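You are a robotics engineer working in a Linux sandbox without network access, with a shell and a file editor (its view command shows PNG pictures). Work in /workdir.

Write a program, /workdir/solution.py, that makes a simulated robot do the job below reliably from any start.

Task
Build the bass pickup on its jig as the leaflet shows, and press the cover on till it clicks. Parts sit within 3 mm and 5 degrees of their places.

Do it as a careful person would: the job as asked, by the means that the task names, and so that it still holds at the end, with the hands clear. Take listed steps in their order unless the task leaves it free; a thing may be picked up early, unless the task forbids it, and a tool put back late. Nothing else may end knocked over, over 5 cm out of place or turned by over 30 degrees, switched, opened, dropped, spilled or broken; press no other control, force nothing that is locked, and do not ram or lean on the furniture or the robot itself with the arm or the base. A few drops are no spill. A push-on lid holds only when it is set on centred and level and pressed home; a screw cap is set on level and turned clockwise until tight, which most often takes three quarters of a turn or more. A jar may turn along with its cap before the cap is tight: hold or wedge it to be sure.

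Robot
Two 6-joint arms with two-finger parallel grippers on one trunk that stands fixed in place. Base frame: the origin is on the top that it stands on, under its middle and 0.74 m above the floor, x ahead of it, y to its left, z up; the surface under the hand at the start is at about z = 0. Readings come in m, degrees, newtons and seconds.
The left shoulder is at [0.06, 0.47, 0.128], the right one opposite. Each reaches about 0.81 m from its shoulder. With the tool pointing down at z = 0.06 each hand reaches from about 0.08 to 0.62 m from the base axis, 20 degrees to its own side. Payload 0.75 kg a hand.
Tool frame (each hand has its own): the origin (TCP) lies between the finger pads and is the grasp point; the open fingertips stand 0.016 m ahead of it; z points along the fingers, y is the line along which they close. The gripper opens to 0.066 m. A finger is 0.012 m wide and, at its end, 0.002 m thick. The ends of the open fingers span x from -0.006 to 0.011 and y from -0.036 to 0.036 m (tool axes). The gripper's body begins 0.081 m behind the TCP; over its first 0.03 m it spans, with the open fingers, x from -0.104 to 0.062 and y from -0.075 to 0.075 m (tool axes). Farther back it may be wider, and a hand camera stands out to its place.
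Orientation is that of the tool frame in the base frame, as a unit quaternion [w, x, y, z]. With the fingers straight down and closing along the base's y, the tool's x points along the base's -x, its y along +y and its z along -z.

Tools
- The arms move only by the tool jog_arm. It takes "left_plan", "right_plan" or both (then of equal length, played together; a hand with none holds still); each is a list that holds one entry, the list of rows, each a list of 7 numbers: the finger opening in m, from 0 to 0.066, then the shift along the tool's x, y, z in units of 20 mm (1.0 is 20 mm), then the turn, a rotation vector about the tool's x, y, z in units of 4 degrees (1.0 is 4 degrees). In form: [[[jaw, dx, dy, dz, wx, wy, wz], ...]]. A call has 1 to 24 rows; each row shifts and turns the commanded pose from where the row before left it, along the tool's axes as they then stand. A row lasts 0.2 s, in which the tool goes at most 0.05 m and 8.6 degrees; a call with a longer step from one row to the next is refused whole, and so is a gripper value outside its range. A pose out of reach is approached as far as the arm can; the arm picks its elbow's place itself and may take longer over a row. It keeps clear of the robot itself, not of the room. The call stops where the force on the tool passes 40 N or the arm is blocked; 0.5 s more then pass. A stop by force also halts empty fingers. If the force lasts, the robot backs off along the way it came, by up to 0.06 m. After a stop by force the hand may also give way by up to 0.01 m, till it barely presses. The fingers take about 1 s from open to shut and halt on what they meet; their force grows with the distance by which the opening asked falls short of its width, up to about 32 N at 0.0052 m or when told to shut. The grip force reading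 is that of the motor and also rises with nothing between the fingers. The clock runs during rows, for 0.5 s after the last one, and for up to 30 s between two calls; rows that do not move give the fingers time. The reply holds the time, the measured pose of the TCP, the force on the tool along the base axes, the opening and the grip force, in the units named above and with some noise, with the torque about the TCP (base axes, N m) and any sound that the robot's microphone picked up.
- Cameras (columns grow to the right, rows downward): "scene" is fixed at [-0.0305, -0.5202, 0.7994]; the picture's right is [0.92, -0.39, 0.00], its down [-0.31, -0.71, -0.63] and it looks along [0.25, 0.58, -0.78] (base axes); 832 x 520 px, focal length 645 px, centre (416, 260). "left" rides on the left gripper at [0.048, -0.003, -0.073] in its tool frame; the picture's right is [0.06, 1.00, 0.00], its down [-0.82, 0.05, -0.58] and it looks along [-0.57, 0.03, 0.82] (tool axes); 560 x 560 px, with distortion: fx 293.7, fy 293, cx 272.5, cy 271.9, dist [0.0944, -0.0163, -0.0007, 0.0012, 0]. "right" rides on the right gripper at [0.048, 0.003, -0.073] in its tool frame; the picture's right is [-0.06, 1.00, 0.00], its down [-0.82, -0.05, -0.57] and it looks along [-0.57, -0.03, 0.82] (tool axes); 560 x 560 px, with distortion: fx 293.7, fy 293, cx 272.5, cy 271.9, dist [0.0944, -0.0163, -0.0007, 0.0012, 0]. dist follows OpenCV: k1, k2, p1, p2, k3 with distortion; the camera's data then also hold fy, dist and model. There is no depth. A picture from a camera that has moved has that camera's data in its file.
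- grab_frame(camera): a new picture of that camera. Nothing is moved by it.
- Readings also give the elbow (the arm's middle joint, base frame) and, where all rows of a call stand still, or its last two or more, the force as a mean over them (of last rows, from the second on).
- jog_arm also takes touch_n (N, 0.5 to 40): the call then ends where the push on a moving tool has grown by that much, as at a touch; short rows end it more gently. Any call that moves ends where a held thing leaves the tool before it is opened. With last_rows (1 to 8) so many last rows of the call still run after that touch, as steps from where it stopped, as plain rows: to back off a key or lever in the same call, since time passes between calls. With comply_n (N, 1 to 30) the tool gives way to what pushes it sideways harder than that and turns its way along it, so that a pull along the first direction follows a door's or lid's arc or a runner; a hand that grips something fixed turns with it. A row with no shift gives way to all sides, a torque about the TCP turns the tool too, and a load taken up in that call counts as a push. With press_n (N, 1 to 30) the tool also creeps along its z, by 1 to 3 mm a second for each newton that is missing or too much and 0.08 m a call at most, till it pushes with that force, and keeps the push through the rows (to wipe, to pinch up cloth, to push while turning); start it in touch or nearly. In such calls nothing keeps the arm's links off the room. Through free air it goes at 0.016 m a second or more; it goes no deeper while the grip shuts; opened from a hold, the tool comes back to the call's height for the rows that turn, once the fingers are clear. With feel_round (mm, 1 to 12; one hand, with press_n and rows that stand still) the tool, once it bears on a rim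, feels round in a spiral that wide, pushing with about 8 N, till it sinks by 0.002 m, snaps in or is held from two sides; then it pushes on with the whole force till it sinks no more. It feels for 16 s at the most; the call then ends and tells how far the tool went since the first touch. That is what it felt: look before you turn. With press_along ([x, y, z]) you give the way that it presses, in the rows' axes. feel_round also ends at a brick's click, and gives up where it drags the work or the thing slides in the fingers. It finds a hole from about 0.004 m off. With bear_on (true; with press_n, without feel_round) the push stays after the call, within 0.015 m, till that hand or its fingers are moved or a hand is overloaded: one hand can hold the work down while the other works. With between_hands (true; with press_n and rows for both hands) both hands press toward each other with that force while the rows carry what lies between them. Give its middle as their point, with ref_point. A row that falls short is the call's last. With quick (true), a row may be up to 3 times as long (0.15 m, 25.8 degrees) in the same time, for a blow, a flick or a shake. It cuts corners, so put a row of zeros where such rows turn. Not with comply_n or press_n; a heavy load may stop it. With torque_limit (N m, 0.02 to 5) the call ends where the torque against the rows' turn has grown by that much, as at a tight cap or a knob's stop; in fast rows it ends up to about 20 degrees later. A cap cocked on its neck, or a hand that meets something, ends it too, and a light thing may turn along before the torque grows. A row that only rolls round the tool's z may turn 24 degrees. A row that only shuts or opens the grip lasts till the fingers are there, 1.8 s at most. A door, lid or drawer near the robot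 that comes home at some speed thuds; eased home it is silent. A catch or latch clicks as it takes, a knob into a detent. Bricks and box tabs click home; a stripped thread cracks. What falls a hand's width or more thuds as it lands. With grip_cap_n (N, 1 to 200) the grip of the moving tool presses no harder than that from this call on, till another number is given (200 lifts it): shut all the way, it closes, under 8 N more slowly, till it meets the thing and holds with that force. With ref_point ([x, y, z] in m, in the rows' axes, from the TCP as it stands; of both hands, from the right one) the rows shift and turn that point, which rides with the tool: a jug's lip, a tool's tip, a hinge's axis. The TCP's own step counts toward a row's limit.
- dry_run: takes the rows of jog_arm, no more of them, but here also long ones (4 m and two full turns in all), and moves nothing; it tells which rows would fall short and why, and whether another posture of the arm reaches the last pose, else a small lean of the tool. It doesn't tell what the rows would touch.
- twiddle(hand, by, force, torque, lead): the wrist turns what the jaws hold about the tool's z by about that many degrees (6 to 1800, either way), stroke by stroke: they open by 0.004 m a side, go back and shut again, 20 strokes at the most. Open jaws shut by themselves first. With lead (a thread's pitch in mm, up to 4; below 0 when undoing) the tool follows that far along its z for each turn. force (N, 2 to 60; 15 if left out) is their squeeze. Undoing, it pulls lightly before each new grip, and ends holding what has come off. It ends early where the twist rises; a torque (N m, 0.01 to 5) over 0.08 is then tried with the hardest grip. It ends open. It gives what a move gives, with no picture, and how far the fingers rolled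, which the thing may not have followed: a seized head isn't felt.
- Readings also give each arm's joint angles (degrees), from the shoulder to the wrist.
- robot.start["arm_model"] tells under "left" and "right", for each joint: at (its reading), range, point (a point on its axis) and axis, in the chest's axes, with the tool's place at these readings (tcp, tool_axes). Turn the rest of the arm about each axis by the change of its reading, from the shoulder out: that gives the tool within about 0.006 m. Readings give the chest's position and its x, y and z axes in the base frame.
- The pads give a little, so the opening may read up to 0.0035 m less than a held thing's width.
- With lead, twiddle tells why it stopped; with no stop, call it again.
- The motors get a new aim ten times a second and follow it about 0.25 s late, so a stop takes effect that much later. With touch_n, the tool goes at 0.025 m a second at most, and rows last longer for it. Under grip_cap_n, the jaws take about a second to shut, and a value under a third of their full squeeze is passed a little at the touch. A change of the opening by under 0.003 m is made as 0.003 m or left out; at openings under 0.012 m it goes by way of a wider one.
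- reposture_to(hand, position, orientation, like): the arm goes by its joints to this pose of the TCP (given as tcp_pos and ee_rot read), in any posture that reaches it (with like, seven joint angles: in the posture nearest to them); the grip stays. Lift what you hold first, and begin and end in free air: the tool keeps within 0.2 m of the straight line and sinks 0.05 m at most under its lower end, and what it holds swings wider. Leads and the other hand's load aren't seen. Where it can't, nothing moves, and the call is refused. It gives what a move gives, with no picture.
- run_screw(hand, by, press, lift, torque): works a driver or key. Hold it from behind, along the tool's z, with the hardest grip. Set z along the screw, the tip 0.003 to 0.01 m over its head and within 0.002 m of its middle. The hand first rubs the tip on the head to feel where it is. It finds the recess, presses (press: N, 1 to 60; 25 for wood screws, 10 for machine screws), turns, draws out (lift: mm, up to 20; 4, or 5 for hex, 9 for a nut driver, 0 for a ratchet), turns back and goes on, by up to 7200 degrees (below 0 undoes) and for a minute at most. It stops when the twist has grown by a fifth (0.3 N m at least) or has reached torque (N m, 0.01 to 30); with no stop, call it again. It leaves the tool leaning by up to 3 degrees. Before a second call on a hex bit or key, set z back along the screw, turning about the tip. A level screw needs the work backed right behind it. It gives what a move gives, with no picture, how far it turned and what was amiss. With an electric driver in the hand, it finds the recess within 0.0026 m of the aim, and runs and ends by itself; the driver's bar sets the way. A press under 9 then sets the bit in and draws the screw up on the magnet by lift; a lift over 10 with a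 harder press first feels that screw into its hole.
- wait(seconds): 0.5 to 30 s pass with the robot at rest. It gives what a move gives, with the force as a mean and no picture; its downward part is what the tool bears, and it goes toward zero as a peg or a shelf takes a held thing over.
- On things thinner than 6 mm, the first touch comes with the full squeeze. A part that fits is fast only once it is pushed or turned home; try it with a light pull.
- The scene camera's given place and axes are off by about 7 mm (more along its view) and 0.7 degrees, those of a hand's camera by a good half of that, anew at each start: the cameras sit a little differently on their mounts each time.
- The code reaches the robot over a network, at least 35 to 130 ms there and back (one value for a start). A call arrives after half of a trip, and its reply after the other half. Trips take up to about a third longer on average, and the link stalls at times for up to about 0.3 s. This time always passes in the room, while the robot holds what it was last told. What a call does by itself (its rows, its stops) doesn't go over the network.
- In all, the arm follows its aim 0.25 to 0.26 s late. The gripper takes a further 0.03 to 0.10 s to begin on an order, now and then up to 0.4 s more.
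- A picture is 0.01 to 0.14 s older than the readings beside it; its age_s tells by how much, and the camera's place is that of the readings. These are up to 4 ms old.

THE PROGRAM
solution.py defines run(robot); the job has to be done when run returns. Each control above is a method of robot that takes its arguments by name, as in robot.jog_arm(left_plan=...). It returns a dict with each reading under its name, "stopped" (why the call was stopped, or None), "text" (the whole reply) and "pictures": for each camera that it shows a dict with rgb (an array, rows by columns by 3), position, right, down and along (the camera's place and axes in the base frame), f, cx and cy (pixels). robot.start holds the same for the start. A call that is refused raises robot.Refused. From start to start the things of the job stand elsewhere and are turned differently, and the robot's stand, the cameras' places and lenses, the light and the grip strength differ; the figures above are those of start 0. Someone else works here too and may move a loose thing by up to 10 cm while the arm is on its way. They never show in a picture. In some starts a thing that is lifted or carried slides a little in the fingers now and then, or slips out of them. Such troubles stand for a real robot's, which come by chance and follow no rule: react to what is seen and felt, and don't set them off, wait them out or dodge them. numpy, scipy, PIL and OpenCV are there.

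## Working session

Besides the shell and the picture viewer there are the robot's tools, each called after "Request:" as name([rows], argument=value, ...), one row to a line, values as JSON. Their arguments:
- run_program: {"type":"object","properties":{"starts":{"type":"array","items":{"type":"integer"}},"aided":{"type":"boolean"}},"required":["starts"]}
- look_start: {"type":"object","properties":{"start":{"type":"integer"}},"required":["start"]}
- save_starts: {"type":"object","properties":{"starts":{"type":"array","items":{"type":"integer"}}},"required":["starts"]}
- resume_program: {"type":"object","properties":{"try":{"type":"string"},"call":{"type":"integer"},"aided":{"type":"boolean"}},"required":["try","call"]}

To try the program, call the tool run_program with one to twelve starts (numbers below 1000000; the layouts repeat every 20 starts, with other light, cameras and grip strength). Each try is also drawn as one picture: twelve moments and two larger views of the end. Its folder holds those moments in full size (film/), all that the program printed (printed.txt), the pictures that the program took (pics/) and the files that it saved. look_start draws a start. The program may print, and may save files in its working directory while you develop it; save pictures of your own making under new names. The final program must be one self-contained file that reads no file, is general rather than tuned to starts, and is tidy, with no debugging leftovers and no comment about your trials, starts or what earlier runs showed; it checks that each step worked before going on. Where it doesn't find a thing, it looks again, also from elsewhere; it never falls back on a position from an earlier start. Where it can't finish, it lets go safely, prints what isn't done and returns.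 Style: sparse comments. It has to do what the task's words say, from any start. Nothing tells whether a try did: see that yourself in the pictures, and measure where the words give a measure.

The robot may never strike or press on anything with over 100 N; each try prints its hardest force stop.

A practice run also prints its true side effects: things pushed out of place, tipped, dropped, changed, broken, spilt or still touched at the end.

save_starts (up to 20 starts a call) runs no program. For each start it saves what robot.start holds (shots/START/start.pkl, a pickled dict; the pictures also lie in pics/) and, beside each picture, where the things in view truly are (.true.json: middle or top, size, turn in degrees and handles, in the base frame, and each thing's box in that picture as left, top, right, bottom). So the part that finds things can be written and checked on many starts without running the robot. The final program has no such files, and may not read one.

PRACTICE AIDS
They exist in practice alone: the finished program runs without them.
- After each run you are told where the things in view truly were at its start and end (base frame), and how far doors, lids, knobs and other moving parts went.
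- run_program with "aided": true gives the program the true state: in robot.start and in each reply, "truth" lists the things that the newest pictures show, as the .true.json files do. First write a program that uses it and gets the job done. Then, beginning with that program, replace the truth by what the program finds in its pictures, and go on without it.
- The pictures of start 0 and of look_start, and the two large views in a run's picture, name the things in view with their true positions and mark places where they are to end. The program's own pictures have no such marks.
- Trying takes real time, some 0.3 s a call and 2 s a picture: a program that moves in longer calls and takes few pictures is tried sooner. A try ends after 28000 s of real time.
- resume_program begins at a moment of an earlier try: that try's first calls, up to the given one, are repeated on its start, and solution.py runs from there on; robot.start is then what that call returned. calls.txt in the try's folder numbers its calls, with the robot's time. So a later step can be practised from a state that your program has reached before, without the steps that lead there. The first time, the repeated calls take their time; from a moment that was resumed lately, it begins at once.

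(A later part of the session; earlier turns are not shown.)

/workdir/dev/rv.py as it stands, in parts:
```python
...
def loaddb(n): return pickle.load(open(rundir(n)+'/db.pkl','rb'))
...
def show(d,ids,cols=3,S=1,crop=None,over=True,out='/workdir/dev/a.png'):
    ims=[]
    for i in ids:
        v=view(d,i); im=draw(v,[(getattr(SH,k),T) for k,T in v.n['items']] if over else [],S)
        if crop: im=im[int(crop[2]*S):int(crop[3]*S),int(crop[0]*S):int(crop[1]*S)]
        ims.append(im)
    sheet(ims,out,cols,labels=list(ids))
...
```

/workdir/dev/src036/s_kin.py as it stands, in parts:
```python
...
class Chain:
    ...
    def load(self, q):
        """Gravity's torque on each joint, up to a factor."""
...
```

```bash
cd /workdir/dev && sed -n 262,365p s_job.py
```

```text
    # ---- handling a part

    def take(self, part, plan, goals):
        """Grips and lifts a part, unless a closer look shows that the plan no longer suits it."""
        arm, planned = plan.arm, part.T
        over = max(T[2, 3] for T, _, _ in part.blocks()) + 5 - apply(part.T @ inv(plan.hold), TIP)[2]
        for height in (HOVER, min(over, 20)):
            self.go(arm, raised(part.T @ inv(plan.hold), height), 66 if height == HOVER else None)
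            if not self.confirm([self.look(arm)], part, 12.0 if height == HOVER else 8.0):
                raise Lost(part)
            if np.linalg.norm(gap(part.T, planned) * [1, 1, 1, 45, 45, 45]) > (10 if part.shape is LYING_POLE else 4):
                return False
            if height == HOVER:
                arm.grip(plan.opening)
        for attempt in range(4):
            tool, home = part.T @ inv(plan.hold), part.T
            arm.move(tool, mm=6)
            arm.settle(tool, 1.4, 0.9, 5)
            arm.grip(0)
            miss = apply(inv(arm.pose), apply(tool, TIP)) - TIP
            tilt = rotvec(arm.pose[:3, :3].T @ tool[:3, :3])[1]
            log("  grip", part.kind, arm.width, miss)  #DBG
            if not -3.8 < arm.width - 2 * part.stance()[1][0] < 2.5:
                raise Lost(part)
            self.held, self.grasped, self.home = part, None, home
            self.hold = pose(TIP + miss * [1, 0, 1], turn([0, tilt, 0])) @ pose(-TIP) @ plan.hold
            self.watch(arm)
            depth = max(T[2, 3] for T, _, _ in part.blocks()) - apply(arm.pose, TIP)[2]
            if (depth > 2 or part.kind == "baseplate") and self.way_down(arm, goals)[0] is not None:
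                arm.move(raised(tool, 8), mm=6, rest=0, free=False)
                return True
            arm.grip(plan.opening)
            self.held = None
            part.lay(nudge(home, gap(part.T, home) * FLAT))
        raise Trouble("the %s could not be gripped well" % part.kind)

    def holding(self, arm):
        return self.held is not None and arm.width > 2 * self.held.stance()[1][0] - 4.5

    def watch(self, arm):
        """Looks at the held part and measures how it sits in the fingers, where it may slide down or swing."""
        part, view = self.held, self.look(arm)
        if not self.holding(arm):
            raise Trouble("the %s slipped out" % part.kind)
        bare, shape, tool, others = copy.copy(view), part.shape, arm.pose, blockers(self.parts, part)[1:]
        if part.kind == "pole":
            bare.free, shape = view.whole, WHOLE_POLE
        fresh, pads = self.grasped is None, apply(tool, TIP - 3 * UP)
        before = tool @ (self.hold if fresh else self.grasped)

        def attempt(slide, swing):
            T = raised(pose(pads) @ pose(R=turn(tool[:3, 1] * np.radians(swing))) @ pose(-pads) @ before, -slide)
            loose = np.array([np.r_[UP * (0.2 if fresh else 2), 0, 0, 0], np.r_[cross(tool[:3, 1], T[:3, 3] - pads), tool[:3, 1]] * 0.04])
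            cov = np.linalg.inv(turned(spread([1 if fresh else 0.2, 0.4, 0.2], [1.5, 0.5, 1]), tool[:3, :3]))
            return fit(bare, shape, T, np.linalg.inv(cov + loose.T @ loose), 6, others)

        best = first = attempt(0, 0)
        for swings, good, margin in (((0,), 0.85, 0.05), ((-9, 9, -20, 20), 0.58 if part.kind == "pole" else 0.72, 0.1)):
            if best.score < good and not fresh:
                fits = [attempt(slide, swing) for slide in (0, 3, 6, 9, -3, -6) for swing in swings]
                found = max(fits + [best], key=lambda found: found.score * (2 * found.count > first.count))
                best = found if found.score > best.score + margin else best
        log("  held", part.kind, first.score, best.score, best.count, gap(inv(tool) @ best.T, inv(tool) @ before) * DEG)  #DBG
        note_item(view, shape, best.T)  #DBG
        if best.score > 0.45:
            self.hold, part.T = inv(tool) @ best.T, best.T
        if fresh or best is not first:
            self.grasped = self.hold
        return view

    def seat_shift(self, view, seat):
        """How the part that bears a seat stands off its own place."""
        bearers = [other for other in SEATS[:SEATS.index(seat)] if other.kind == "baseplate" or other.kind == "coil" and seat.kind == "pole"]
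        if not bearers:
            return pose()
        place = min(bearers, key=lambda other: abs(other.T[0, 3] - seat.T[0, 3]))
        bearer = self.occupant(place)
        prior, others, found = spread([0.5, 0.5, 0.1], [0.1, 0.1, 0.15]), blockers(self.parts, bearer), None
        for x, y in ((0, 0), (1.4, 0), (-1.4, 0), (0, 1.4), (0, -1.4)):
            other = fit(view, bearer.shape, bearer.T, prior, 4, others, nudge(bearer.T, np.r_[x, y, 0, 0, 0, 0]))
            found = other if found is None or other.score > found.score + 0.1 else found
            if found.score > 0.8:
                break
        note_item(view, bearer.shape, found.T)  #DBG
        d = gap(likeliest(bearer, found.T if found.score > 0.5 and found.count > 50 else bearer.T, place.T), place.T)
        if found.score > 0.7 and found.count > 120:
            bearer.T = nudge(place.T, np.clip(d * FLAT, -1, 1))
        log("  bearer", found.score, found.count, d * DEG)  #DBG
        return nudge(place.T, d * FLAT) @ inv(place.T)

    def lower(self, arm, goal, stop, enough, entry):
        """Lowers the held part toward its goal, and hops on where it catches. Tells whether it got low enough."""
        tool, steer, hop, hops = goal @ inv(self.hold), np.zeros(2), [], 0
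        d, stop = gap(arm.pose @ self.hold, goal), min(stop, enough - 1.0)
        while hops < 6:
            before, level = d[2], stop - 0.6 if d[2] < stop + 5 else d[2] - 4.2
            arm.move(*hop, nudge(tool, np.r_[steer, level, 0, 0, 0]), mm=3.5 if hop else 2.5, rest=0, free=False)
            d, hop = gap(arm.pose @ self.hold, goal), []
            log("  lower", d * DEG, steer, arm.reply[arm.side + "_force"])  #DBG
            if d[2] < stop + 0.9 or d[2] < enough and before - d[2] < 0.8:
                if d[2] - level > 2.2:
                    arm.move(raised(arm.pose, -0.8), mm=4, rest=0, free=False)
                break
            if d[2] >= enough and (before - d[2] < 0.8 or d[2] - level > 2.0):
```

```bash
cd /workdir/dev && cat rv.py | head -50; python - <<'E'
import pickle
db=pickle.load(open('../runs/036_start149/db.pkl','rb'))
print(db.keys())
for k,v in db.items():
    try: print(k,type(v),len(v))
    except Exception as e: print(k,type(v))
E
cat t17.py
```

```text
"""view loader for db.pkl"""
from s_arm import *
import s_shapes as SH, glob, sys
from sheet import sheet
from vis import draw, rectify
def rundir(n):
    n=str(n).split('_'); return sorted(glob.glob('/workdir/runs/%03d_start%s'%(int(n[0]),n[1] if n[1:] else '*')))[0]
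def loaddb(n): return pickle.load(open(rundir(n)+'/db.pkl','rb'))
def view(d,i):
    n=d['views'][i]; v=View(dict(rgb=cv2.imdecode(n['jpg'],1),f=n['f'],cx=n['c'][0],cy=n['c'][1],right=[1,0,0],down=[0,1,0],along=[0,0,1],position=[0,0,0]))
    if n['T'] is not None: v.T=n['T']; v.free=cv2.imdecode(n['free'],0)
    v.n=n; v.name='v%d'%i; v.mount=n['mount']; return v
def show(d,ids,cols=3,S=1,crop=None,over=True,out='/workdir/dev/a.png'):
    ims=[]
    for i in ids:
        v=view(d,i); im=draw(v,[(getattr(SH,k),T) for k,T in v.n['items']] if over else [],S)
        if crop: im=im[int(crop[2]*S):int(crop[3]*S),int(crop[0]*S):int(crop[1]*S)]
        ims.append(im)
    sheet(ims,out,cols,labels=list(ids))
if __name__=='__main__':
    a=sys.argv; o=dict(x.split('=') for x in a[2:] if '=' in x)
    show(loaddb(a[1]),[int(x) for x in a[2:] if '=' not in x],int(o.get('c',3)),float(o.get('s',1)),eval(o.get('crop','None')),int(o.get('o',1)))
dict_keys(['moves', 'views', 'text', 't'])
moves <class 'list'> 405
views <class 'list'> 165
text <class 'list'> 582
t <class 'float'>
from rv import *
# crops round a board point: RUN x y z t0 t1 [half px] [zoom]
d=loaddb(sys.argv[1]); P=np.array(list(map(float,sys.argv[2:5]))); lo,hi=map(float,sys.argv[5:7]); h=int(sys.argv[7]) if sys.argv[7:] else 70; S=float(sys.argv[8]) if sys.argv[8:] else 2
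ims=[];lab=[]
for i,n in enumerate(d['views']):
    if lo<=n['t']<=hi and n['T'] is not None:
        v=view(d,i); c=v.project(P)
        if not (0<c[0]<560 and 0<c[1]<560): continue
        im=cv2.copyMakeBorder(draw(v,[],1),h,h,h,h,0); x,y=int(c[0]),int(c[1])
        ims.append(cv2.resize(im[y:y+2*h,x:x+2*h],None,fx=S,fy=S,interpolation=cv2.INTER_CUBIC)); lab.append(i)
sheet(ims[:18],'a.png',min(6,len(ims)),labels=lab[:18])
```

```bash
cd /workdir/dev && python - <<'E'
from rv import *
d=loaddb('36_149')
ids=[i for i,n in enumerate(d['views']) if 609<n['t']<675]
print([(i,round(d['views'][i]['t'],1)) for i in ids])
show(d,ids[:6],3,2.4,(170,380,170,380))
for m in d['moves']:
    pass
print(d['moves'][0].keys() if isinstance(d['moves'][0],dict) else d['moves'][0])
E
```

```text
[(128, 610.3), (129, 614.3), (130, 621.0), (131, 622.2), (132, 645.9), (133, 649.1), (134, 669.5), (135, 672.7)]
dict_keys(['side', 't', 'q', 'cmd', 'synced', 'tag', 'width', 'jaw', 'force', 'mean'])
```

View /workdir/dev/a.png

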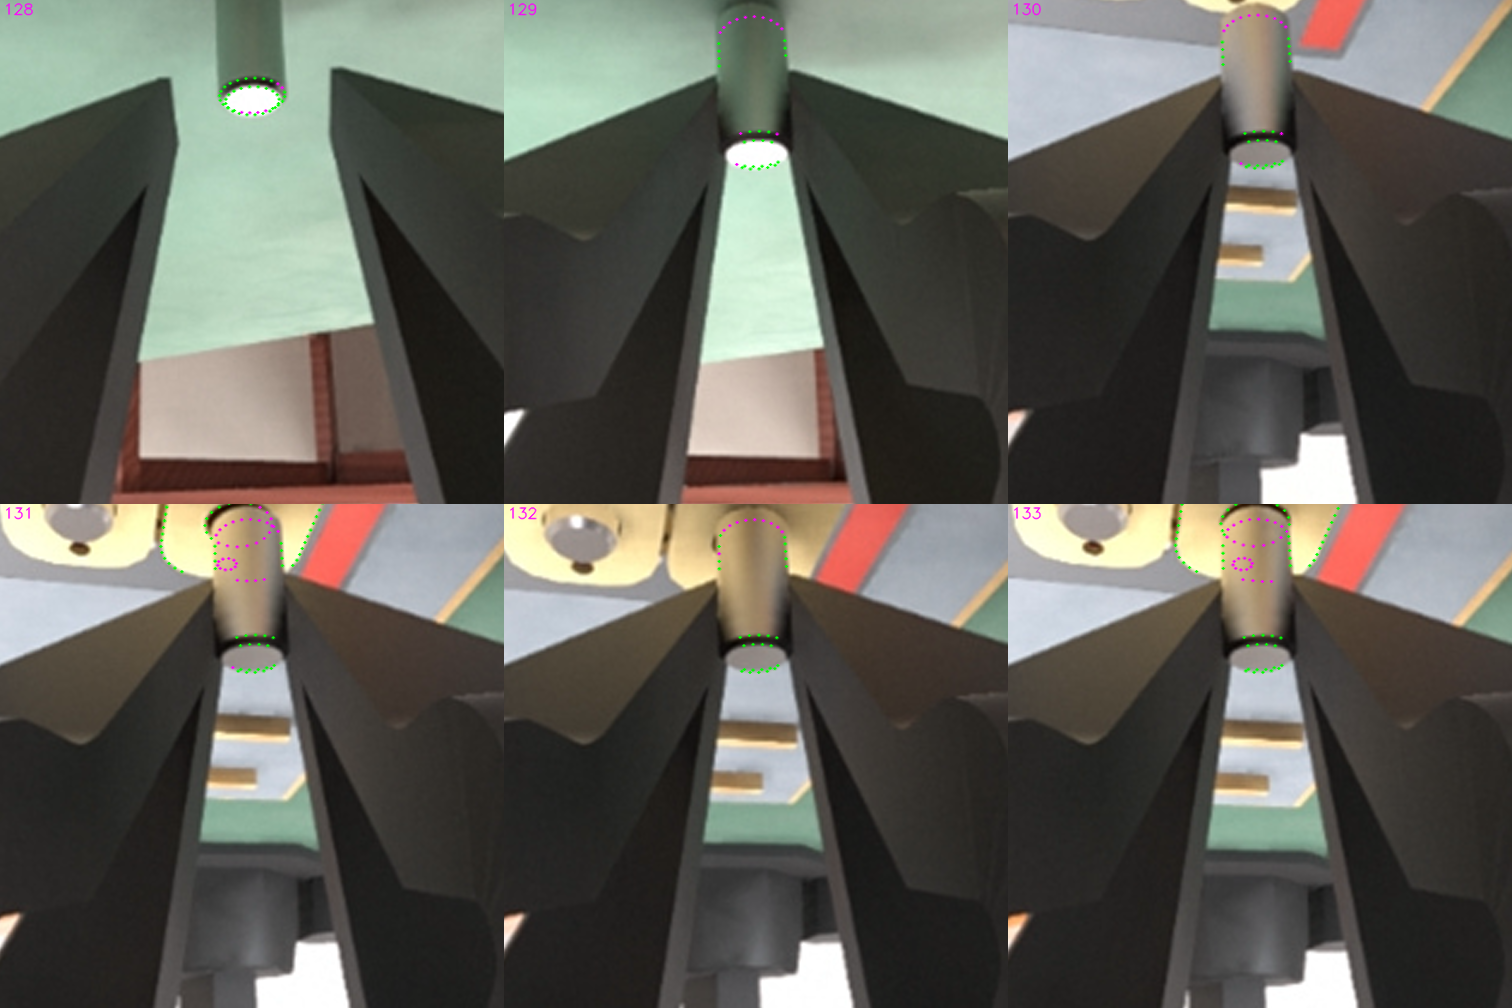

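```bash
cd /workdir/dev && ./lg 36_153 575 745 | cut -c1-170 | head -90; echo; ./lg 36_152 485 630 | cut -c1-170 | head -90
```

```text
 579.1   see pole 0.74 44 [-1.27 -1.34  0.04 -0.02  0.06 -0.01]
 581.8   see pole 0.74 44 [-0.86 -0.82  0.14 -0.04  0.11 -0.  ]
 584.6   grip pole 7.90 [-0.94  1.63 -0.45]
 584.6   held pole 0.64 0.64 83 [-1.19  0.21  0.13 -0.28 -2.74  0.09]
 590.5   held pole 0.70 0.70 83 [-0.02 -0.17  0.09  0.45 -0.19 -0.13]
 591.8   held pole 0.67 0.67 83 [ 0.02 -0.03  0.01 -0.05 -0.1   0.01]
 591.8   bearer 0.95 56 [ 0.79 -0.9  -0.02 -0.01  0.01 -0.19]
 597.3   lower [ 0.83 -0.32 16.54 -0.29 -0.05  0.12] [0. 0.] [-0.4, 1.1, 5.8]
 598.5   lower [ 0.94 -1.32 16.27 -0.58 -0.15 -0.01] [0. 0.] [-0.1, 0.7, 7.6]
 602.1   lower [-0.41 -0.6  16.26 -0.51 -0.18 -0.34] [-0.33  0.46] [-0.2, 0.8, 7.2]
 605.7   lower [ 0.11 -1.03 16.2  -0.88 -0.12  0.02] [-0.19  0.67] [-1.6, 3.8, 10.2]
 609.3   lower [-0.24  0.32 16.68 -0.73 -0.14  0.  ] [-0.22  1.03] [0.3, 0.2, 7.9]
 612.7   lower [-0.    0.11 16.69 -0.72 -0.03 -0.19] [-0.14  0.92] [0.1, 0.8, 7.8]
 616.3   lower [ 0.5  -0.32 16.5  -0.85 -0.1   0.11] [-0.14  0.89] [-1.2, 1.0, 8.6]
 616.3   held pole 0.73 0.73 72 [-0.02 -0.06  0.04  0.14 -0.15 -0.04]
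 616.3   before release False [ 0.13 -0.28 16.44 -0.74  0.11 -0.02] [16.44 16.43]
 619.3   held pole 0.64 0.64 83 [-0.01 -0.13 -0.03  0.36 -0.14 -0.1 ]
 619.3   bearer 0.98 58 [ 0.93 -0.57 -0.04 -0.02  0.01 -0.21]
 625.9   lower [ 0.62 -0.34 16.45 -0.3   0.02 -0.18] [0. 0.] [-0.3, 0.6, 6.2]
 627.1   lower [ 0.61 -1.03 16.57 -0.54  0.04  0.08] [0. 0.] [-1.6, 1.6, 7.9]
 630.7   lower [ 0.7  -0.5  16.45 -0.5  -0.25 -0.01] [-0.21  0.36] [-0.7, 2.0, 7.1]
 634.3   lower [-0.39  0.09 16.68 -0.75 -0.22 -0.25] [-0.46  0.54] [-1.4, 0.9, 5.9]
 637.5   lower [ 0.39 -0.19 16.45 -0.48 -0.22  0.08] [-0.32  0.5 ] [-0.2, 1.5, 8.6]
 641.1   lower [ 0.48 -0.78 16.47 -0.73 -0.25  0.19] [-0.46  0.57] [-0.1, 1.1, 8.7]
 644.8   lower [-0.7   0.5  16.85 -0.45 -0.02  0.19] [-0.63  0.84] [-0.2, 1.6, 7.2]
 644.8   held pole 0.72 0.72 72 [-0.06 -0.04  0.01  0.06 -0.3  -0.02]
 644.8   before release False [-0.54  0.16 16.5  -0.64 -0.34  0.31] [16.51 16.49]
 647.9   held pole 0.62 0.62 83 [-0.4  -0.15  0.04  0.4  -1.51 -0.11]
 647.9   bearer 0.96 56 [ 0.92 -0.59 -0.03 -0.02  0.01 -0.21]
 650.8   lower [-0.37 -0.05 16.72 -0.11 -0.01 -0.42] [0. 0.] [-0.9, -1.0, 2.3]
 652.0   lower [-0.66 -1.03 16.68 -0.58  0.1  -0.16] [0. 0.] [-0.7, 1.1, 6.8]
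 655.5   lower [ 0.11 -1.37 16.78 -0.77 -0.19 -0.06] [0.23 0.36] [-1.0, 1.4, 6.1]
 659.1   lower [ 1.67  0.11 16.89 -0.84 -0.18  0.28] [0.19 0.84] [-0.8, 2.2, 9.0]
 662.8   lower [ 1.05 -0.96 16.67 -0.8  -0.45  0.18] [-0.39  0.8 ] [-0.6, 3.6, 10.2]
 666.4   lower [ 0.33 -0.32 16.49 -0.93 -0.29  0.15] [-0.76  1.13] [0.2, 4.3, 10.6]
 670.0   lower [-1.21  0.48 16.79 -0.85 -0.13 -0.16] [-0.88  1.25] [-1.3, 1.7, 7.3]
 670.0   held pole 0.77 0.77 72 [ 0.1   0.02  0.   -0.11  0.4   0.03]
 670.0   before release False [-0.93  0.49 16.39  0.77 -1.15  0.04] [16.4  16.38]
 673.1   held pole 0.66 0.66 83 [ 0.09 -0.17 -0.04  0.48  0.31 -0.14]
 673.1   bearer 0.98 56 [ 0.92 -1.18 -0.01 -0.    0.   -0.21]
 680.1   lower [ 0.42  0.37 16.81 -0.5  -0.53 -0.33] [0. 0.] [-1.5, 4.0, 8.3]
 681.9   lower [ 0.17 -1.89 13.89 -0.44 -0.14 -0.1 ] [0. 0.] [-0.9, 2.4, -0.1]
 683.7   lower [-0.24 -1.1  10.15 -0.57 -0.37 -0.52] [0. 0.] [-0.7, -2.2, 3.2]
 683.7   held pole 0.78 0.78 62 [ 0.02  0.13 -0.01 -0.44  0.03  0.13]
 683.7   before release True [ 0.06 -1.51  9.81 -1.04 -1.18 -0.2 ] [9.83 9.79]
 689.0   inspect pole 0.83 44 [ 0.49 -0.93 -1.   -0.75 -1.6  -0.21] [0.83 0.82 0.23 0.23 0.25 0.28 0.3 ]
 696.1   inspect coil 0.95 353 [ 0.56  1.09  0.32 -0.41 -0.4   0.14] [0.95 0.95 0.95]
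 696.1   inspect coil 0.90 359 [ 0.36  0.57  0.27 -0.29  0.06  0.15] [0.9 0.9 0.9]
 696.1   inspect pole 0.72 88 [-0.17 -0.33 -0.81 -0.28  1.49  0.14] [0.72 0.72 0.43 0.47 0.46 0.23 0.21]
 696.1   inspect pole 0.72 88 [-0.29 -0.62 -1.13 -1.47  0.69  0.04] [0.72 0.73 0.36 0.47 0.46 0.42 0.33]
 696.1   inspect pole 0.74 88 [-0.49  0.04 -0.71 -0.77  0.97  0.05] [0.74 0.72 0.46 0.51 0.52 0.54 0.46]
 696.1   inspect pole 0.67 88 [-0.34 -0.31 -0.75 -1.8   1.3   0.18] [0.67 0.67 0.53 0.53 0.54 0.54 0.48]
 696.1   inspect pole 0.63 88 [-0.03 -0.43 -0.78 -1.05  1.42 -0.23] [0.63 0.65 0.41 0.41 0.4  0.23 0.3 ]
 696.1   inspect pole 0.70 88 [ 0.02 -0.23 -0.25 -1.73  0.76 -0.14] [0.7  0.71 0.43 0.45 0.47 0.45 0.33]
 696.1   inspect pole 0.71 88 [ 0.63  0.15 -0.14 -1.21 -0.73 -0.17] [0.71 0.71 0.7  0.58 0.59 0.55 0.49]
 696.1   inspect pole 0.71 88 [ 0.1   0.61  0.09 -1.44  0.05 -0.21] [0.71 0.72 0.74 0.52 0.52 0.54 0.54]
 696.1 PLAN 12 cover [-104.68 -296.69   17.43] right 7.90 to [ 0.   0.  32.9] hold [35.18  8.81 91.5 ]
 718.2   see cover 0.90 294 [-0.03  0.6  -0.4  -0.26  0.09 -0.33]
 720.4   see cover 0.84 294 [ 0.27 -0.35 -0.02 -0.   -0.04 -0.1 ]
 723.5   grip cover 53.00 [-0.44 -1.32 -0.79]
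 723.5   held cover 0.89 0.89 270 [ 0.39 -1.05 -1.32 -2.51 -0.17 -1.23]
 733.0   held cover 0.85 0.85 270 [ 0.   -0.   -0.02 -0.02  0.1  -0.06]
 734.3   held cover 0.87 0.87 270 [-0.02 -0.01 -0.02  0.03  0.09 -0.08]
 734.3   bearer 0.79 59 [ 0.5   0.33  0.04 -0.03 -0.01 -0.05]
 740.1   lower [-0.9   0.08 16.3   0.12  0.09 -0.16] [0. 0.] [1.2, 0.9, 2.0]
 741.3   lower [-0.93 -0.08 12.59 -0.11  0.14 -0.04] [0. 0.] [-0.8, -0.9, 2.1]
 742.6   lower [-1.2  -0.42  9.   -0.31  0.34  0.21] [0. 0.] [-0.2, -0.1, 1.6]
 743.8   lower [-0.33  0.12  6.58 -0.02  0.07 -0.07] [0. 0.] [1.1, 0.0, 2.0]
 743.8   held cover 0.84 0.84 269 [-0.02  0.01 -0.04 -0.16  0.21 -0.08]
 743.8   before release True [-0.38  0.01  5.9  -0.12  0.24  0.11] [5.99 5.81]

 493.0   see cover 0.14 270 [-2.9   0.23 -0.26  0.02  0.3  -1.31]
 493.0 TROUBLE the cover is not where it should be
 506.6 STOCK [('cover', [90, -185, 23], '', 0.88), ('pole', [-44, -251, 31], '', 0.72)]
 506.6 PLAN 12 cover [  90.03 -185.42   22.87] right 0.18 to [ 0.   0.  32.9] hold [ -0.   0. -90.]
 513.2   see cover 0.88 270 [-0.09  0.36  0.3   0.02 -0.1  -0.15]
 515.5   see cover 0.88 270 [-0.21  0.08 -0.14  0.01 -0.08  0.1 ]
 518.7   grip cover 50.00 [-0.14  0.93 -0.09]
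 518.7   held cover 0.82 0.82 249 [-0.03 -0.1   0.02  0.19 -0.17 -0.11]
 526.8   held cover 0.86 0.86 249 [ 0.27 -0.   -0.1   0.12 -0.02  0.12]
 528.1   held cover 0.87 0.87 249 [ 0.27 -0.05 -0.13  0.4  -0.    0.09]
 528.1   bearer 0.79 35 [ 0.64 -0.97  0.    0.    0.    0.06]
 534.2   lower [ 1.43 -0.03 16.83  0.14 -0.1  -0.09] [0. 0.] [0.9, -1.0, 3.5]
 535.5   lower [ 1.31  0.24 16.69  0.3  -0.1  -0.17] [0. 0.] [0.2, 1.2, 10.9]
 538.3   lower [ 0.39 -0.11 16.8   0.22  0.14 -0.17] [-0.46 -0.08] [-0.6, -0.4, 10.3]
 541.1   lower [ 0.84 -0.04 16.92  0.14  0.06 -0.17] [-0.6  -0.04] [-1.1, -1.7, 7.2]
 544.1   lower [ 0.97  0.3  16.81  0.22 -0.02 -0.33] [-0.89 -0.03] [-0.2, -0.6, 11.1]
 547.0   lower [ 0.2   0.39 16.8   0.22 -0.02 -0.17] [-1.23 -0.13] [0.8, 0.5, 11.2]
 550.0   lower [ 0.39  0.4  16.9   0.22 -0.02 -0.17] [-1.3  -0.27] [0.3, -0.2, 10.2]
 550.0   held cover 0.84 0.84 249 [ 0.38  0.02 -0.24  0.15  0.21  0.11]
 550.0   before release False [ 0.29  0.5  16.98  0.1   0.16 -0.27] [17.05 16.91]
 553.0   held cover 0.86 0.86 249 [ 0.35 -0.   -0.22  0.21  0.2   0.12]
 553.0   bearer 0.83 30 [ 0.64 -0.97  0.    0.    0.    0.06]
 559.3   lower [ 0.75  0.56 16.91  0.24  0.11  0.02] [0. 0.] [-0.1, -1.5, 7.2]
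 562.1   lower [ 0.99  0.33 16.92  0.16  0.03  0.02] [-0.26 -0.2 ] [0.0, 0.2, 11.4]
 564.9   lower [ 0.64  0.06 16.9   0.24  0.11 -0.14] [-0.61 -0.31] [1.1, 1.2, 11.6]
 567.9   lower [ 0.73  0.16 16.9   0.24  0.11 -0.14] [-0.83 -0.33] [0.3, -0.4, 10.7]
 570.8   lower [ 0.68  0.13 16.92  0.16  0.02 -0.3 ] [-1.09 -0.39] [0.9, 0.9, 12.0]
 573.6   lower [-0.56 -0.23 13.54  0.08  0.11 -0.13] [-1.33 -0.44] [-0.2, 0.6, 1.4]
 574.8   lower [-0.68 -0.64 11.35  0.08  0.12 -0.12] [-1.33 -0.44] [0.8, 0.6, 2.3]
 574.8   held cover 0.82 0.82 249 [ 0.41 -0.   -0.27  0.24  0.3   0.03]
 574.8   before release False [-0.61 -0.72 11.46 -0.02  0.07  0.05] [11.45 11.48]
 578.2   held cover 0.83 0.83 249 [ 0.38 -0.02 -0.24  0.22  0.29  0.09]
 578.2   bearer 0.84 30 [ 0.64 -0.97  0.    0.    0.    0.06]
 584.2   lower [-0.06  0.66 17.19  0.03  0.29 -0.02] [0. 0.] [0.0, 0.5, 3.1]
 585.4   lower [-0.02  0.89 16.98  0.12  0.2  -0.02] [0. 0.] [0.4, -0.2, 11.9]
 588.3   lower [ 1.02  0.58 16.95  0.28  0.04 -0.18] [ 0.01 -0.31] [-0.7, 0.0, 10.4]
 591.1   lower [ 1.17  0.04 17.07  0.19 -0.04 -0.18] [-0.35 -0.52] [0.6, -1.3, 11.9]
 593.9   lower [ 0.97 -0.26 16.87  0.2  -0.04 -0.26] [-0.76 -0.53] [-0.5, -2.6, 7.4]
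 597.1   lower [ 0.72  0.17 16.85  0.28  0.04 -0.26] [-1.1  -0.44] [0.8, 0.7, 11.3]
 600.1   lower [ 0.64 -0.2  16.88  0.12  0.04 -0.26] [-1.35 -0.5 ] [-0.7, -0.6, 10.4]
 600.1   held cover 0.83 0.83 249 [ 0.41 -0.01 -0.24  0.3   0.31  0.09]
 600.1   before release False [ 0.7  -0.39 16.94  0.12 -0.05 -0.35] [17.03 16.86]
 603.2   held cover 0.86 0.86 249 [ 0.44  0.06 -0.26  0.08  0.36  0.13]
 603.2   bearer 0.83 32 [ 0.64 -0.97  0.    0.    0.    0.06]
 608.7   lower [ 1.02 -0.1  16.78  0.29  0.1   0.08] [0. 0.] [0.2, 0.4, 3.1]
 609.9   lower [ 1.01 -0.   16.58  0.29  0.1  -0.08] [0. 0.] [0.1, 0.0, 10.7]
 612.7   lower [ 1.5   0.31 16.69  0.29 -0.07  0.  ] [-0.35  0.  ] [0.3, -1.3, 9.3]
 615.9   lower [ 0.7   0.4  16.69  0.29 -0.07 -0.24] [-0.88 -0.11] [-1.3, -1.8, 8.5]
 619.1   lower [-0.23 -0.63 13.24  0.05  0.02 -0.07] [-1.12 -0.25] [-0.5, 0.9, 0.6]
 620.3   lower [-0.07 -0.54  9.25  0.05  0.03 -0.05] [-1.12 -0.25] [0.1, -0.1, 2.2]
 621.5   lower [-0.22 -0.45  5.86  0.06  0.03 -0.2 ] [-1.12 -0.25] [1.0, 0.5, 2.2]
 622.8   lower [ 0.19  0.37  5.02  0.3  -0.05 -0.2 ] [-1.12 -0.25] [-0.2, -1.3, 7.2]
 624.2   lower [ 0.02  0.4   3.31  0.38 -0.13 -0.19] [-1.12 -0.25] [-0.3, -0.6, 8.0]
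 625.6   lower [-0.08  0.4   3.31  0.38  0.04 -0.19] [-1.12 -0.25] [0.1, -1.4, 3.8]
 626.8   held cover 0.76 0.76 249 [-0.35 -0.03 -0.3   0.35 -1.36  0.11]
 626.8   before release True [ 0.16  0.56  3.55  1.99 -0.36 -0.16] [5.02 2.07]
```

```bash
cd /workdir/dev && ./lg 36_155 s 170 | head -70; echo; ./lg 36_156 s 170 | head -40
```

```text
  49.9 STOCK [('baseplate', [-45, 205, 24], '', 0.75), ('magnet', [31, 206, 23], '', 0.64), ('coil', [122, 253, 20], '', 0.95), ('coil', [119, 7, 19], '', 0.91), ('pole',
  49.9 PLAN 0 baseplate [-44.65 204.89  23.88] left 0.08 to [ 0.  0. 31.] hold [ -0.   0. -90.]
  94.2 PLAN 1 magnet [ 30.7  205.5   23.38] left 0.14 to [ 0.   0.  32.9] hold [ -0.   0. -90.]
 133.8 PLAN 2 coil [118.61   7.12  19.39] right 0.32 to [-11.53   0.    37.65] hold [ -0.   0. -90.]
 168.4 PLAN 3 coil [121.53 253.25  19.6 ] left 1.46 to [11.53  0.   37.65] hold [ -0.   0. -90.]
 203.4 PLAN 4 pole [-61.05 128.52  23.05] left 0.98 to [ 11.53 -28.5   32.9 ] hold [ -10.6     4.39 -134.66]
 235.8 PLAN 5 pole [ -81.9  -120.61   22.93] right 1.15 to [11.53 -9.5  32.9 ] hold [  9.42   5.44 119.71]
 274.2 PLAN 6 pole [  18.33 -155.07   23.14] right 0.29 to [11.53  9.5  32.9 ] hold [ 0.  0. 30.]
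 328.7 TROUBLE the pole is not where it should be
 340.9 STOCK [('pole', [-56, -293, 5], 'lying', 0.89), ('cover', [80, -180, 23], '', 0.79), ('pole', [-126, -122, 10], '', 0.77), ('pole', [19, -184, 23], '', 0.75), ('po
 340.9 PLAN 6 pole [  18.96 -184.05   23.3 ] right 0.28 to [11.53  9.5  32.9 ] hold [ 0.  0. 30.]
 389.8   before release False [ 0.68 -1.25 15.87 -3.42  0.84 -0.1 ] [15.89 15.84]
 416.0   before release False [ 0.88  1.35 14.22  1.39 -0.03  0.12] [14.21 14.23]
 429.7 PLAN 7 pole [ -79.7  -184.05   22.93] right 0.25 to [11.53 28.5  32.9 ] hold [ 0.  0. 60.]
 463.8 PLAN 8 pole [  88.32 -265.25   23.25] right 0.26 to [-11.53 -28.5   32.9 ] hold [ 0.  0. 15.]
 494.9 PLAN 9 pole [-126.46 -122.35    9.99] right 1.79 to [-11.53  -9.5   32.9 ] hold [ 23.5   6.3 148.4]
 524.0 PLAN 10 pole [ -56.42 -292.92    4.64] right 2.31 to [ 80.   -51.34  17.75] hold [-75.86 -75.86  64.79]
 560.3 PLAN 10 pole [ 74.75 -60.38  17.82] right 5.37 to [ 52.76 -98.71  33.41] hold [-82.32 -82.32  59.81]
 603.1 PLAN 10 pole [  58.3  -101.01   23.07] right 0.29 to [-11.53   9.5   32.9 ] hold [ 0.  0. 30.]
 700.1 STOCK [('cover', [80, -180, 22], '', 0.74), ('pole', [67, 21, 17], 'lying', 0.73)]
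 700.1 PLAN 11 pole [66.97 20.59 17.44] right 6.50 to [116.29 -22.24  33.41] hold [-92.79  92.79 -50.38]
 770.7 PLAN 11 pole [75.73 58.58 22.96] right 0.26 to [-11.53  28.5   32.9 ] hold [ 0.  0. 45.]
 817.3 PLAN 12 cover [  80.48 -180.07   22.01] right 0.18 to [ 0.   0.  32.9] hold [ 0.  0. 90.]
 860.5   before release False [-0.05 -0.05 16.68  0.15 -0.57  0.05] [16.56 16.79]
 916.8   press [-0.81  1.16  0.88  0.33  0.1   0.04] [0.7, 0.5, 5.9]
 938.1    reply: [('heard', 'snap')]
 938.1   press [-2.25 -1.33 -1.02  0.6  -0.24 -0.15] [-3.8, -10.0, 31.4]
 947.8 REAL 1458 {'reposture_to': 3, 'jog_arm': 1004, 'grab_frame': 202} cpu 130

  50.2 STOCK [('baseplate', [-45, 205, 25], '', 0.83), ('magnet', [30, 205, 24], '', 0.69), ('coil', [123, -122, 20], '', 0.98), ('coil', [124, 100, 20], '', 0.93), ('cov
  50.2 PLAN 0 baseplate [-44.8  205.11  25.  ] left 0.11 to [ 0.  0. 31.] hold [ -0.   0. -90.]
  94.4 PLAN 1 magnet [ 30.47 205.36  23.91] left 0.17 to [ 0.   0.  32.9] hold [ -0.   0. -90.]
 129.3 PLAN 2 coil [123.53 100.49  19.54] left 0.10 to [-11.53   0.    37.65] hold [ -0.   0. -90.]
 145.8    reply: [('stopped in row 15 (left hand)', 'the held thing left the tool; the commanded pose is now the measured one')]
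 145.8 STOP left stopped in row 15 (left hand): the held thing left the tool; the commanded pose is now the measured one []
 145.8 TROUBLE the left arm was stopped
 162.3 STOCK [('coil', [123, -122, 20], '', 0.98), ('cover', [65, -303, 19], '', 0.88), ('pole', [-100, -118, 5], 'lying', 0.83), ('pole', [-136, -155, 10], '', 0.81), ('
 162.3 PLAN 2 coil [31.19 26.49 41.76] left 0.79 to [-11.53   0.    37.65] hold [ -0.   0. -90.]
 180.2    reply: [('stopped in row 5 (left hand)', 'the held thing left the tool; the commanded pose is now the measured one')]
 180.2 STOP left stopped in row 5 (left hand): the held thing left the tool; the commanded pose is now the measured one []
 180.2 TROUBLE the left arm was stopped
 196.5 STOCK [('coil', [123, -122, 20], '', 0.98), ('cover', [65, -303, 19], '', 0.88), ('pole', [-100, -118, 5], 'lying', 0.83), ('pole', [-136, -155, 10], '', 0.81), ('
 196.5 PLAN 2 coil [39.04 29.57 37.58] left 0.91 to [-11.53   0.    37.65] hold [ -0.   0. -90.]
 226.4 PLAN 3 coil [ 123.48 -122.25   19.91] right 1.52 to [11.53  0.   37.65] hold [ -0.   0. -90.]
 244.7    reply: [('stopped in row 6 (right hand)', 'the held thing left the tool; the commanded pose is now the measured one')]
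 244.7 STOP right stopped in row 6 (right hand): the held thing left the tool; the commanded pose is now the measured one []
 244.7 TROUBLE the right arm was stopped
 259.4 STOCK [('cover', [65, -303, 19], '', 0.88), ('pole', [-100, -118, 5], 'lying', 0.83), ('pole', [-136, -155, 10], '', 0.81), ('pole', [-103, -207, 10], '', 0.79), (
 259.4 PLAN 3 coil [ 119.47 -117.04   19.82] right 2.14 to [11.53  0.   37.65] hold [-10.99  10.99 -89.51]
 299.3 PLAN 4 pole [  -0.8  -107.14   23.06] right 0.25 to [ 11.53 -28.5   32.9 ] hold [ 0.  0. 45.]
 330.6 PLAN 5 pole [  27.06 -194.1    23.2 ] right 0.27 to [11.53 -9.5  32.9 ] hold [ 0.  0. 30.]
 367.9 PLAN 6 pole [  51.2  -227.23   23.03] right 0.25 to [11.53  9.5  32.9 ] hold [ 0.  0. 30.]
 401.3 PLAN 7 pole [-102.88 -207.47   10.03] right 0.52 to [11.53 28.5  32.9 ] hold [ 0.  0. 15.]
 435.6 PLAN 8 pole [ -44.97 -274.14   22.96] right 0.27 to [-11.53 -28.5   32.9 ] hold [ 0.  0. 30.]
 465.9 PLAN 9 pole [-135.92 -154.52   10.02] right 1.16 to [-11.53  -9.5   32.9 ] hold [ 11.77   3.15 149.6 ]
 500.2 PLAN 10 pole [-88.07 108.64  23.05] left 0.53 to [-11.53   9.5   32.9 ] hold [ -0.   0. -75.]
 551.7 PLAN 11 pole [-100.03 -117.76    4.94] right 2.05 to [  60.   -131.34   17.75] hold [-69.28 -69.28  69.28]
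 590.4 PLAN 11 pole [  54.38 -139.99   17.85] right 4.70 to [ 73.71 -57.76  33.41] hold [-82.32 -82.32  59.81]
 623.2 PLAN 11 pole [ 76.17 -61.81  23.09] right 0.28 to [-11.53  28.5   32.9 ] hold [ 0.  0. 30.]
 664.4 PLAN 12 cover [  65.44 -302.74   19.21] right 0.84 to [ 0.   0.  32.9] hold [ -0.   0. -90.]
 724.5    reply: [('heard', 'snap')]
 724.5   press [ 0.92  0.06 -0.59  1.4  -0.71 -0.09] [-3.7, -9.7, 31.5]
 734.9 REAL 1131 {'reposture_to': 5, 'jog_arm': 732, 'grab_frame': 174} cpu 93
```

```bash
cd /workdir/dev && ./lg 36_145 455 500 | cut -c1-190; echo; ./lg 36_146 385 425 | cut -c1-190; cat s_arm.py
```

```text
 461.8   inspect coil 0.94 346 [-0.12  0.88  0.42 -0.53 -0.57 -0.11] [0.94 0.94 0.94]
 461.8   inspect coil 0.87 331 [-0.54  0.17  0.46 -0.61  1.12 -0.17] [0.87 0.87 0.87]
 461.8   inspect pole 0.73 88 [-0.52  0.51  0.95  0.32 -0.08 -0.2 ] [0.73 0.73 0.73 0.72 0.37 0.38 0.39]
 461.8   inspect pole 0.74 88 [-0.53  0.15  0.65 -0.38  0.51 -0.14] [0.74 0.75 0.76 0.74 0.18 0.16 0.18]
 461.8   inspect pole 0.66 88 [-0.67 -0.14 -0.23 -0.34 -1.15 -0.17] [0.66 0.66 0.64 0.54 0.41 0.21 0.17]
 461.8   inspect pole 0.68 88 [-0.43 -0.57 -0.71 -1.84 -0.14 -0.02] [0.68 0.67 0.63 0.43 0.44 0.37 0.31]
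 461.8   inspect pole 0.73 88 [-0.72 -0.16 -0.51 -1.11  0.03 -0.07] [0.73 0.72 0.71 0.32 0.31 0.37 0.35]
 461.8   inspect pole 0.75 88 [-0.49 -0.46 -0.28 -1.87 -0.42 -0.05] [0.75 0.75 0.74 0.68 0.12 0.23 0.25]
 461.8   inspect pole 0.66 88 [-0.48 -0.08  0.4  -1.27  0.61 -0.05] [0.66 0.67 0.67 0.66 0.26 0.29 0.21]
 461.8   inspect pole 0.59 88 [-0.08  0.91  0.35 -0.51  0.7  -0.09] [0.59 0.58 0.58 0.55 0.36 0.26 0.22]
 461.8 PLAN 12 cover [ -31.61 -299.     18.86] right 4.78 to [ 0.   0.  32.9] hold [ 10.99 -10.99 -89.51]
 473.2   see cover 0.86 270 [ 0.29 -0.46 -0.48 -0.68 -0.71  0.2 ]
 475.6   see cover 0.89 270 [-0.06  0.06 -0.06  0.03  0.14 -0.04]
 476.9 STOP right None ["row 2 (row 2: the arm would meet the robot's body; short by 0.003 m and 0.0 degrees)"]
 476.9 TROUBLE the right arm was stopped
 479.9 PLAN 12 cover [ -31.46 -299.29   18.35] right 5.48 to [  75. -100.   13.] hold [ 21.95 -21.95 -88.04]
 487.6   see cover 0.86 270 [-0.08  0.09 -0.12  0.32  0.23  0.1 ]
 489.9   see cover 0.88 270 [ 0.03 -0.09  0.19 -0.21 -0.14 -0.06]
 493.4   grip cover 49.90 [ 0.02  1.11 -1.45]
 493.4   held cover 0.86 0.86 246 [ 0.21  0.04  0.38 -0.09  0.01 -0.23]

 386.0   held pole 0.63 0.63 81 [ 0.06  0.22  0.31 -0.69  0.79  0.  ]
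 386.0   bearer 0.89 86 [ 0.09 -1.05  0.01 -0.    0.    0.05]
 389.2   lower [ 0.4  -0.22 14.27  0.11 -0.03 -0.13] [0. 0.] [0.4, -0.2, 1.8]
 390.4   lower [ 0.26  0.1  10.36  0.12 -0.02 -0.11] [0. 0.] [0.7, 1.0, 1.9]
 391.6   lower [ 0.32  0.32  6.35  0.12 -0.01 -0.08] [0. 0.] [0.8, -0.2, 5.6]
 391.6   held pole 0.73 0.73 56 [ 0.63  0.04  0.58 -0.23  2.75  0.  ]
 391.6   before release True [ 0.2  -0.29  6.35 -1.77  0.63 -0.13] [6.37 6.33]
 397.2   inspect pole 0.67 44 [-0.04 -0.95 -0.08 -0.55 -0.61  0.04] [0.67 0.66 0.64 0.62 0.2  0.17 0.27]
 397.2 PLAN 10 pole [-110.7  -282.98    9.94] right 6.40 to [-11.53   9.5   32.9 ] hold [-14.13 -34.11  43.48]
 403.0 STOP right None ["row 14 (row 14: the arm would meet the robot's body; short by 0.006 m and 1.0 degrees)"]
 403.0 TROUBLE the right arm was stopped
 405.8 PLAN 10 pole [ 151.18 -251.72    4.87] right 0.90 to [  50.   -148.66   17.75] hold [-75.86  75.86 -64.79]
 419.8   see pole 0.69 36 [-0.03  1.76  0.01 -0.   -0.   -4.17]
 422.5   see pole 0.47 34 [ 0.25  0.37  0.01 -0.01 -0.    2.48]
from s_cal import *
from s_shapes import *
from dbg import *  #DBG
# ---- arms

WAIST_LIMIT = np.radians(76.6)
SAG = np.radians([0, -1.7, -1.8, 0, 0, 0])
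FRICTION = np.radians([0.3, 0.52, 0.33, 0.15, 0.15, 0.2])
HAND_BALLS = np.array([(-4, 34, -64, 155), (-4, -34, -64, 155), (9, 13, -8, 122), (9, -13, -8, 122)])


class Trouble(Exception):
    """A step that went wrong and may be tried again."""


def lever(p):
    """Takes a nudge about the point p to the same motion about the origin."""
    A = np.eye(6)
    A[:3, 3:] = cross(p, np.eye(3)).T
    return A


class Arm:
    """One arm with its camera. Poses are those of the tool in the board frame."""

    def __init__(self, robot, side):
        self.robot, self.side, self.chain = robot, side, Chain(robot.start, side)
        self.mount = inv(self.chain.tool) @ View(robot.start["pictures"][side]).read
        self.cal, self.offset, self.heard = Calibration(self.chain, np.zeros(3)), np.zeros(6), ""
        self.read(robot.start)
        self.lag = np.c_[SAG, FRICTION, np.zeros(6)]
        self.lag_cov = np.tile(np.diag(np.radians([0.3, 0.15, 0.1]) ** 2), (6, 1, 1))
        self.jaw, self.command, self.synced, self.parked = 66.0, self.command_for(self.q, self.q), False, False
        self.berth = 0.0

    def read(self, reply):
        w, x, y, z = reply[self.side + "_ee_rot"]
        T = pose(np.array(reply[self.side + "_tcp_pos"]) * 1000.0, Rotation.from_quat([x, y, z, w]).as_matrix())
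        rough = np.radians(reply[self.side + "_joint angles"])[self.chain.moving]
        exact = self.chain.solve(T, rough)
        self.q = rough if exact is None or np.abs(exact - rough).max() > 0.02 else exact
        self.width, self.reply = reply[self.side + "_grip_width"] * 1000.0, reply
        self.heard += str(reply.get("heard", ""))

    def call(self, control, **arguments):
        try:
            self.read(control(**arguments))
        except self.robot.Refused as refusal:
            self.command, self.synced = self.q.copy(), False
            raise Trouble("a move was refused: %s" % refusal)

    @property
    def pose(self):
        return nudge(self.cal.model(self.q)[0], self.offset)

    def joints_for(self, T):
        return self.cal.readings(nudge(T, -self.offset), self.chain.zero * [1, 1, 1, 0, 1, 0])

    def off_foot(self, T):
        """How far the hand, read at T, stays off the foot of its own arm."""
        return (np.linalg.norm(apply(T, HAND_BALLS[:, :3]) - np.r_[self.chain.shoulder[:2], 38], axis=1) - HAND_BALLS[:, 3]).min() - self.berth

    def sync(self):
        """Makes the commanded pose known again."""
        T = self.chain.forward(self.command)
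        x, y, z, w = Rotation.from_matrix(T[:3, :3]).as_quat().tolist()
        like = np.zeros(7)
        like[self.chain.moving] = np.degrees(self.command)
        self.call(self.robot.reposture_to, hand=self.side, position=(T[:3, 3] / 1000).tolist(), orientation=[w, x, y, z], like=like.tolist())
        self.synced = True
        note_move(self, "sync")  #DBG

    def send(self, commands, **options):
        """Plays joint commands, one a row. Tells whether all of them ran."""
        rows, last = [], self.chain.forward(self.command)
        for q in commands:
            T = self.chain.forward(np.r_[min(q[0], WAIST_LIMIT), q[1:]])
            step = inv(last) @ T
            rows.append([self.jaw / 1000, *(step[:3, 3] / 20).tolist(), *(np.degrees(rotvec(step[:3, :3])) / 4).tolist()])
            last = T
        for k in range(0, len(rows), 24):
            self.call(self.robot.jog_arm, **{self.side + "_plan": [rows[k:k + 24]]}, **options)
            reply, q = self.reply, commands[min(k + 23, len(rows) - 1)]
            self.command = np.r_[min(q[0], WAIST_LIMIT), q[1:]]
            note_move(self, options)  #DBG
            if reply["stopped"] or any("out of reach" in key for key in reply):
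                log("STOP", self.side, reply["stopped"], [v for k, v in reply.items() if "out of reach" in k])  #DBG
                self.command, self.synced = self.q.copy(), False
                self.berth += 5.0 * (self.off_foot(self.chain.forward(self.q)) < 30)
                return False
        return True

    def glide(self, corners, mm=35.0, degrees=7.0, rest=1, **options):
        """Plays a path of joint commands in rows no longer than given."""
        commands, last = [], self.command
        for q in corners:
            d = gap(self.chain.forward(q), self.chain.forward(last))
            n = int(max(np.linalg.norm(d[:3]) / mm, np.degrees(np.linalg.norm(d[3:])) / degrees, np.degrees(np.abs(q - last).max()) / degrees)) + 1
            commands += [last + (q - last) * (k + 1) / n for k in range(n)]
            last = q
        return self.send(commands + [last] * rest, **options)

    def command_for(self, q, coming_from):
        """The command that makes the joints come to rest at q against gravity and friction."""
        way = np.clip((q - coming_from) / np.radians(0.15), -1, 1)
        return q + (self.lag * np.c_[self.chain.load(q), way, np.ones(6)]).sum(1)

    def learn_lag(self, moved):
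        """Refines sag and friction from a free move whose last stretch turned the joints so far."""
        terms = np.c_[self.chain.load(self.q), np.sign(moved), np.ones(6)]
        for j in np.flatnonzero(np.abs(moved) > np.radians(0.25)):
            h, P = terms[j], self.lag_cov[j]
            miss = self.command[j] - self.q[j] - h @ self.lag[j]
            gain = P @ h / (h @ P @ h + np.radians(0.17) ** 2)
            self.lag[j] += gain * np.clip(miss, -0.007, 0.007)
            P += np.diag([0, 0, np.radians(0.02) ** 2]) - np.outer(gain, h @ P)

    def route(self, start, end):
        """Joint readings along a way on which the wrist goes straight and the fingertips rise evenly."""
        ends = [self.chain.forward(q) for q in (start, end)]
        a, b = (np.r_[apply(T, self.chain.wrist)[:2], apply(T, TIP)[2]] for T in ends)
        n = int(max(np.linalg.norm(b - a) / 30, np.degrees(np.abs(end - start).max()) / 6.5)) + 1
        way = []
        for t in np.arange(1, n + 1) / n:
            q = start + (end - start) * t
            R = self.chain.forward(q)[:3, :3]
            straight = self.chain.solve(pose(a + (b - a) * t - np.r_[R[:2] @ self.chain.wrist, R[2] @ TIP], R), q)
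            way.append(q if straight is None else straight)
        return way

    def move(self, *poses, mm=35.0, rest=1, jaw=None, free=True):
        self.jaw = self.jaw if jaw is None else jaw
        commands, last = [], self.q
        for T in poses:
            commands += commands[-1:]
            goal = self.joints_for(T)
            if goal is None:
                raise Trouble("a pose is out of reach")
            way = self.route(last, goal)
            if mm < 7:
                commands.append(self.command_for(last, 2 * last - way[0]))
            for q in way:
                commands.append(self.command_for(q, last))
                moved, last = q - last, q
        if not self.glide(commands, mm, rest=rest):
            raise Trouble("the %s arm was stopped" % self.side)
        if free:
            self.learn_lag(moved)

    def settle(self, T, side=0.8, height=1.0, tries=6, points=(TIP,)):
        """Aims again until these points of the tool are near enough to where T has them."""
        for _ in range(tries):
            d = apply(T, points) - apply(self.pose, points)
            log("   settle", d.ravel())  #DBG
            if np.hypot(d[:, 0], d[:, 1]).max() < side and np.abs(d[:, 2]).max() < height:
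                return True
            self.move(T, mm=6.0, rest=0)
        return False

    def grip(self, opening, **options):
        self.jaw = opening
        self.send([self.command] * 2, **options)

    def picture(self):
        view = View(self.robot.grab_frame(camera=self.side)["pictures"][self.side])
        note_picture(self, view)  #DBG
        return view

    def find_fingers(self, view):
        """Learns how the camera sits on its mount from the fingers' dark outline."""
        view, outline, shape, best = copy.copy(view), copy.copy(view), fingers_shape(self.width), None
        grey = view.img.max(2)
        outline.img = np.dstack([np.maximum(grey, 1.4 * np.percentile(grey[len(grey) // 2:], 25) + 5)] * 3)
        view.T = outline.T = self.mount
        ray = unit(TIP - self.mount[:3, 3])
        for depth in (0, -7, 7, -14, 14, -21, 21):
            for aside in (0, -5, 5):
                found = fit(outline, shape, pose(), spread(6, 0.3), 25, start=pose(ray * depth + [0, aside, 0]))
                found = fit(view, shape, pose(), spread(6, 0.3), 4, start=found.T)
                best = found if best is None or found.score > best.score else best
            if best.score > 0.93:
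                break
        log(self.side, "fingers", best.score, gap(inv(best.T) @ self.mount, self.mount) * DEG)  #DBG
        if best.score > 0.82:
            self.mount = inv(best.T) @ self.mount
        return best.score > 0.82

    def mask_fingers(self, view):
        hidden, view.whole = np.zeros_like(view.free), view.free.copy()
        for side in (-1, 1):
            for points in (FINGER, KNUCKLE):
                uv = view.pixels(apply(inv(self.mount), finger(points, side, self.width)))
                cv2.fillPoly(hidden, [np.round(np.clip(uv, -5000, 5000)).astype(np.int32)], 255)
        view.free[cv2.dilate(hidden, np.ones((7, 7), np.uint8)) > 0] = 0

    def locate(self, view, blockers=(), tries=1, shape=BOARD):
        """Finds where the picture was taken from by the board's edges, and learns from it. Returns how well they match."""
        tool, cov = self.cal.predict(self.q)
        view.T, A = tool @ self.mount, lever(tool[:3, 3])
        cov = A @ cov @ A.T
        doubt = np.sqrt(np.trace(cov[3:, 3:])) * view.f
        rng, best = np.random.default_rng(0), None
        for k in range(tries):
            start = nudge(pose(), np.linalg.cholesky(cov) @ rng.normal(size=6) * (0.7 if k else 0))
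            found = fit(view, shape, pose(), np.linalg.inv(cov), np.clip(3 * doubt, 5, 25), blockers, start)
            best = found if best is None or found.score * found.count > best.score * best.count else best
        good = best.score > 0.5 and best.count > 40
        if good:
            view.T = inv(best.T) @ view.T
            self.cal.learn(self.q, inv(best.T) @ tool, A.T @ best.info @ A)
        self.offset = gap(view.T @ inv(self.mount), self.cal.model(self.q)[0])
        log("  look", self.side, view.name, round(best.score, 2), best.count, gap(view.T @ inv(self.mount), tool) * DEG)  #DBG
        note_pose(view)  #DBG
        return best.score * good

    def look(self, blockers=(), tries=1):
        view = self.picture()
        self.mask_fingers(view)
        view.located = self.locate(view, blockers, tries)
        return view
```

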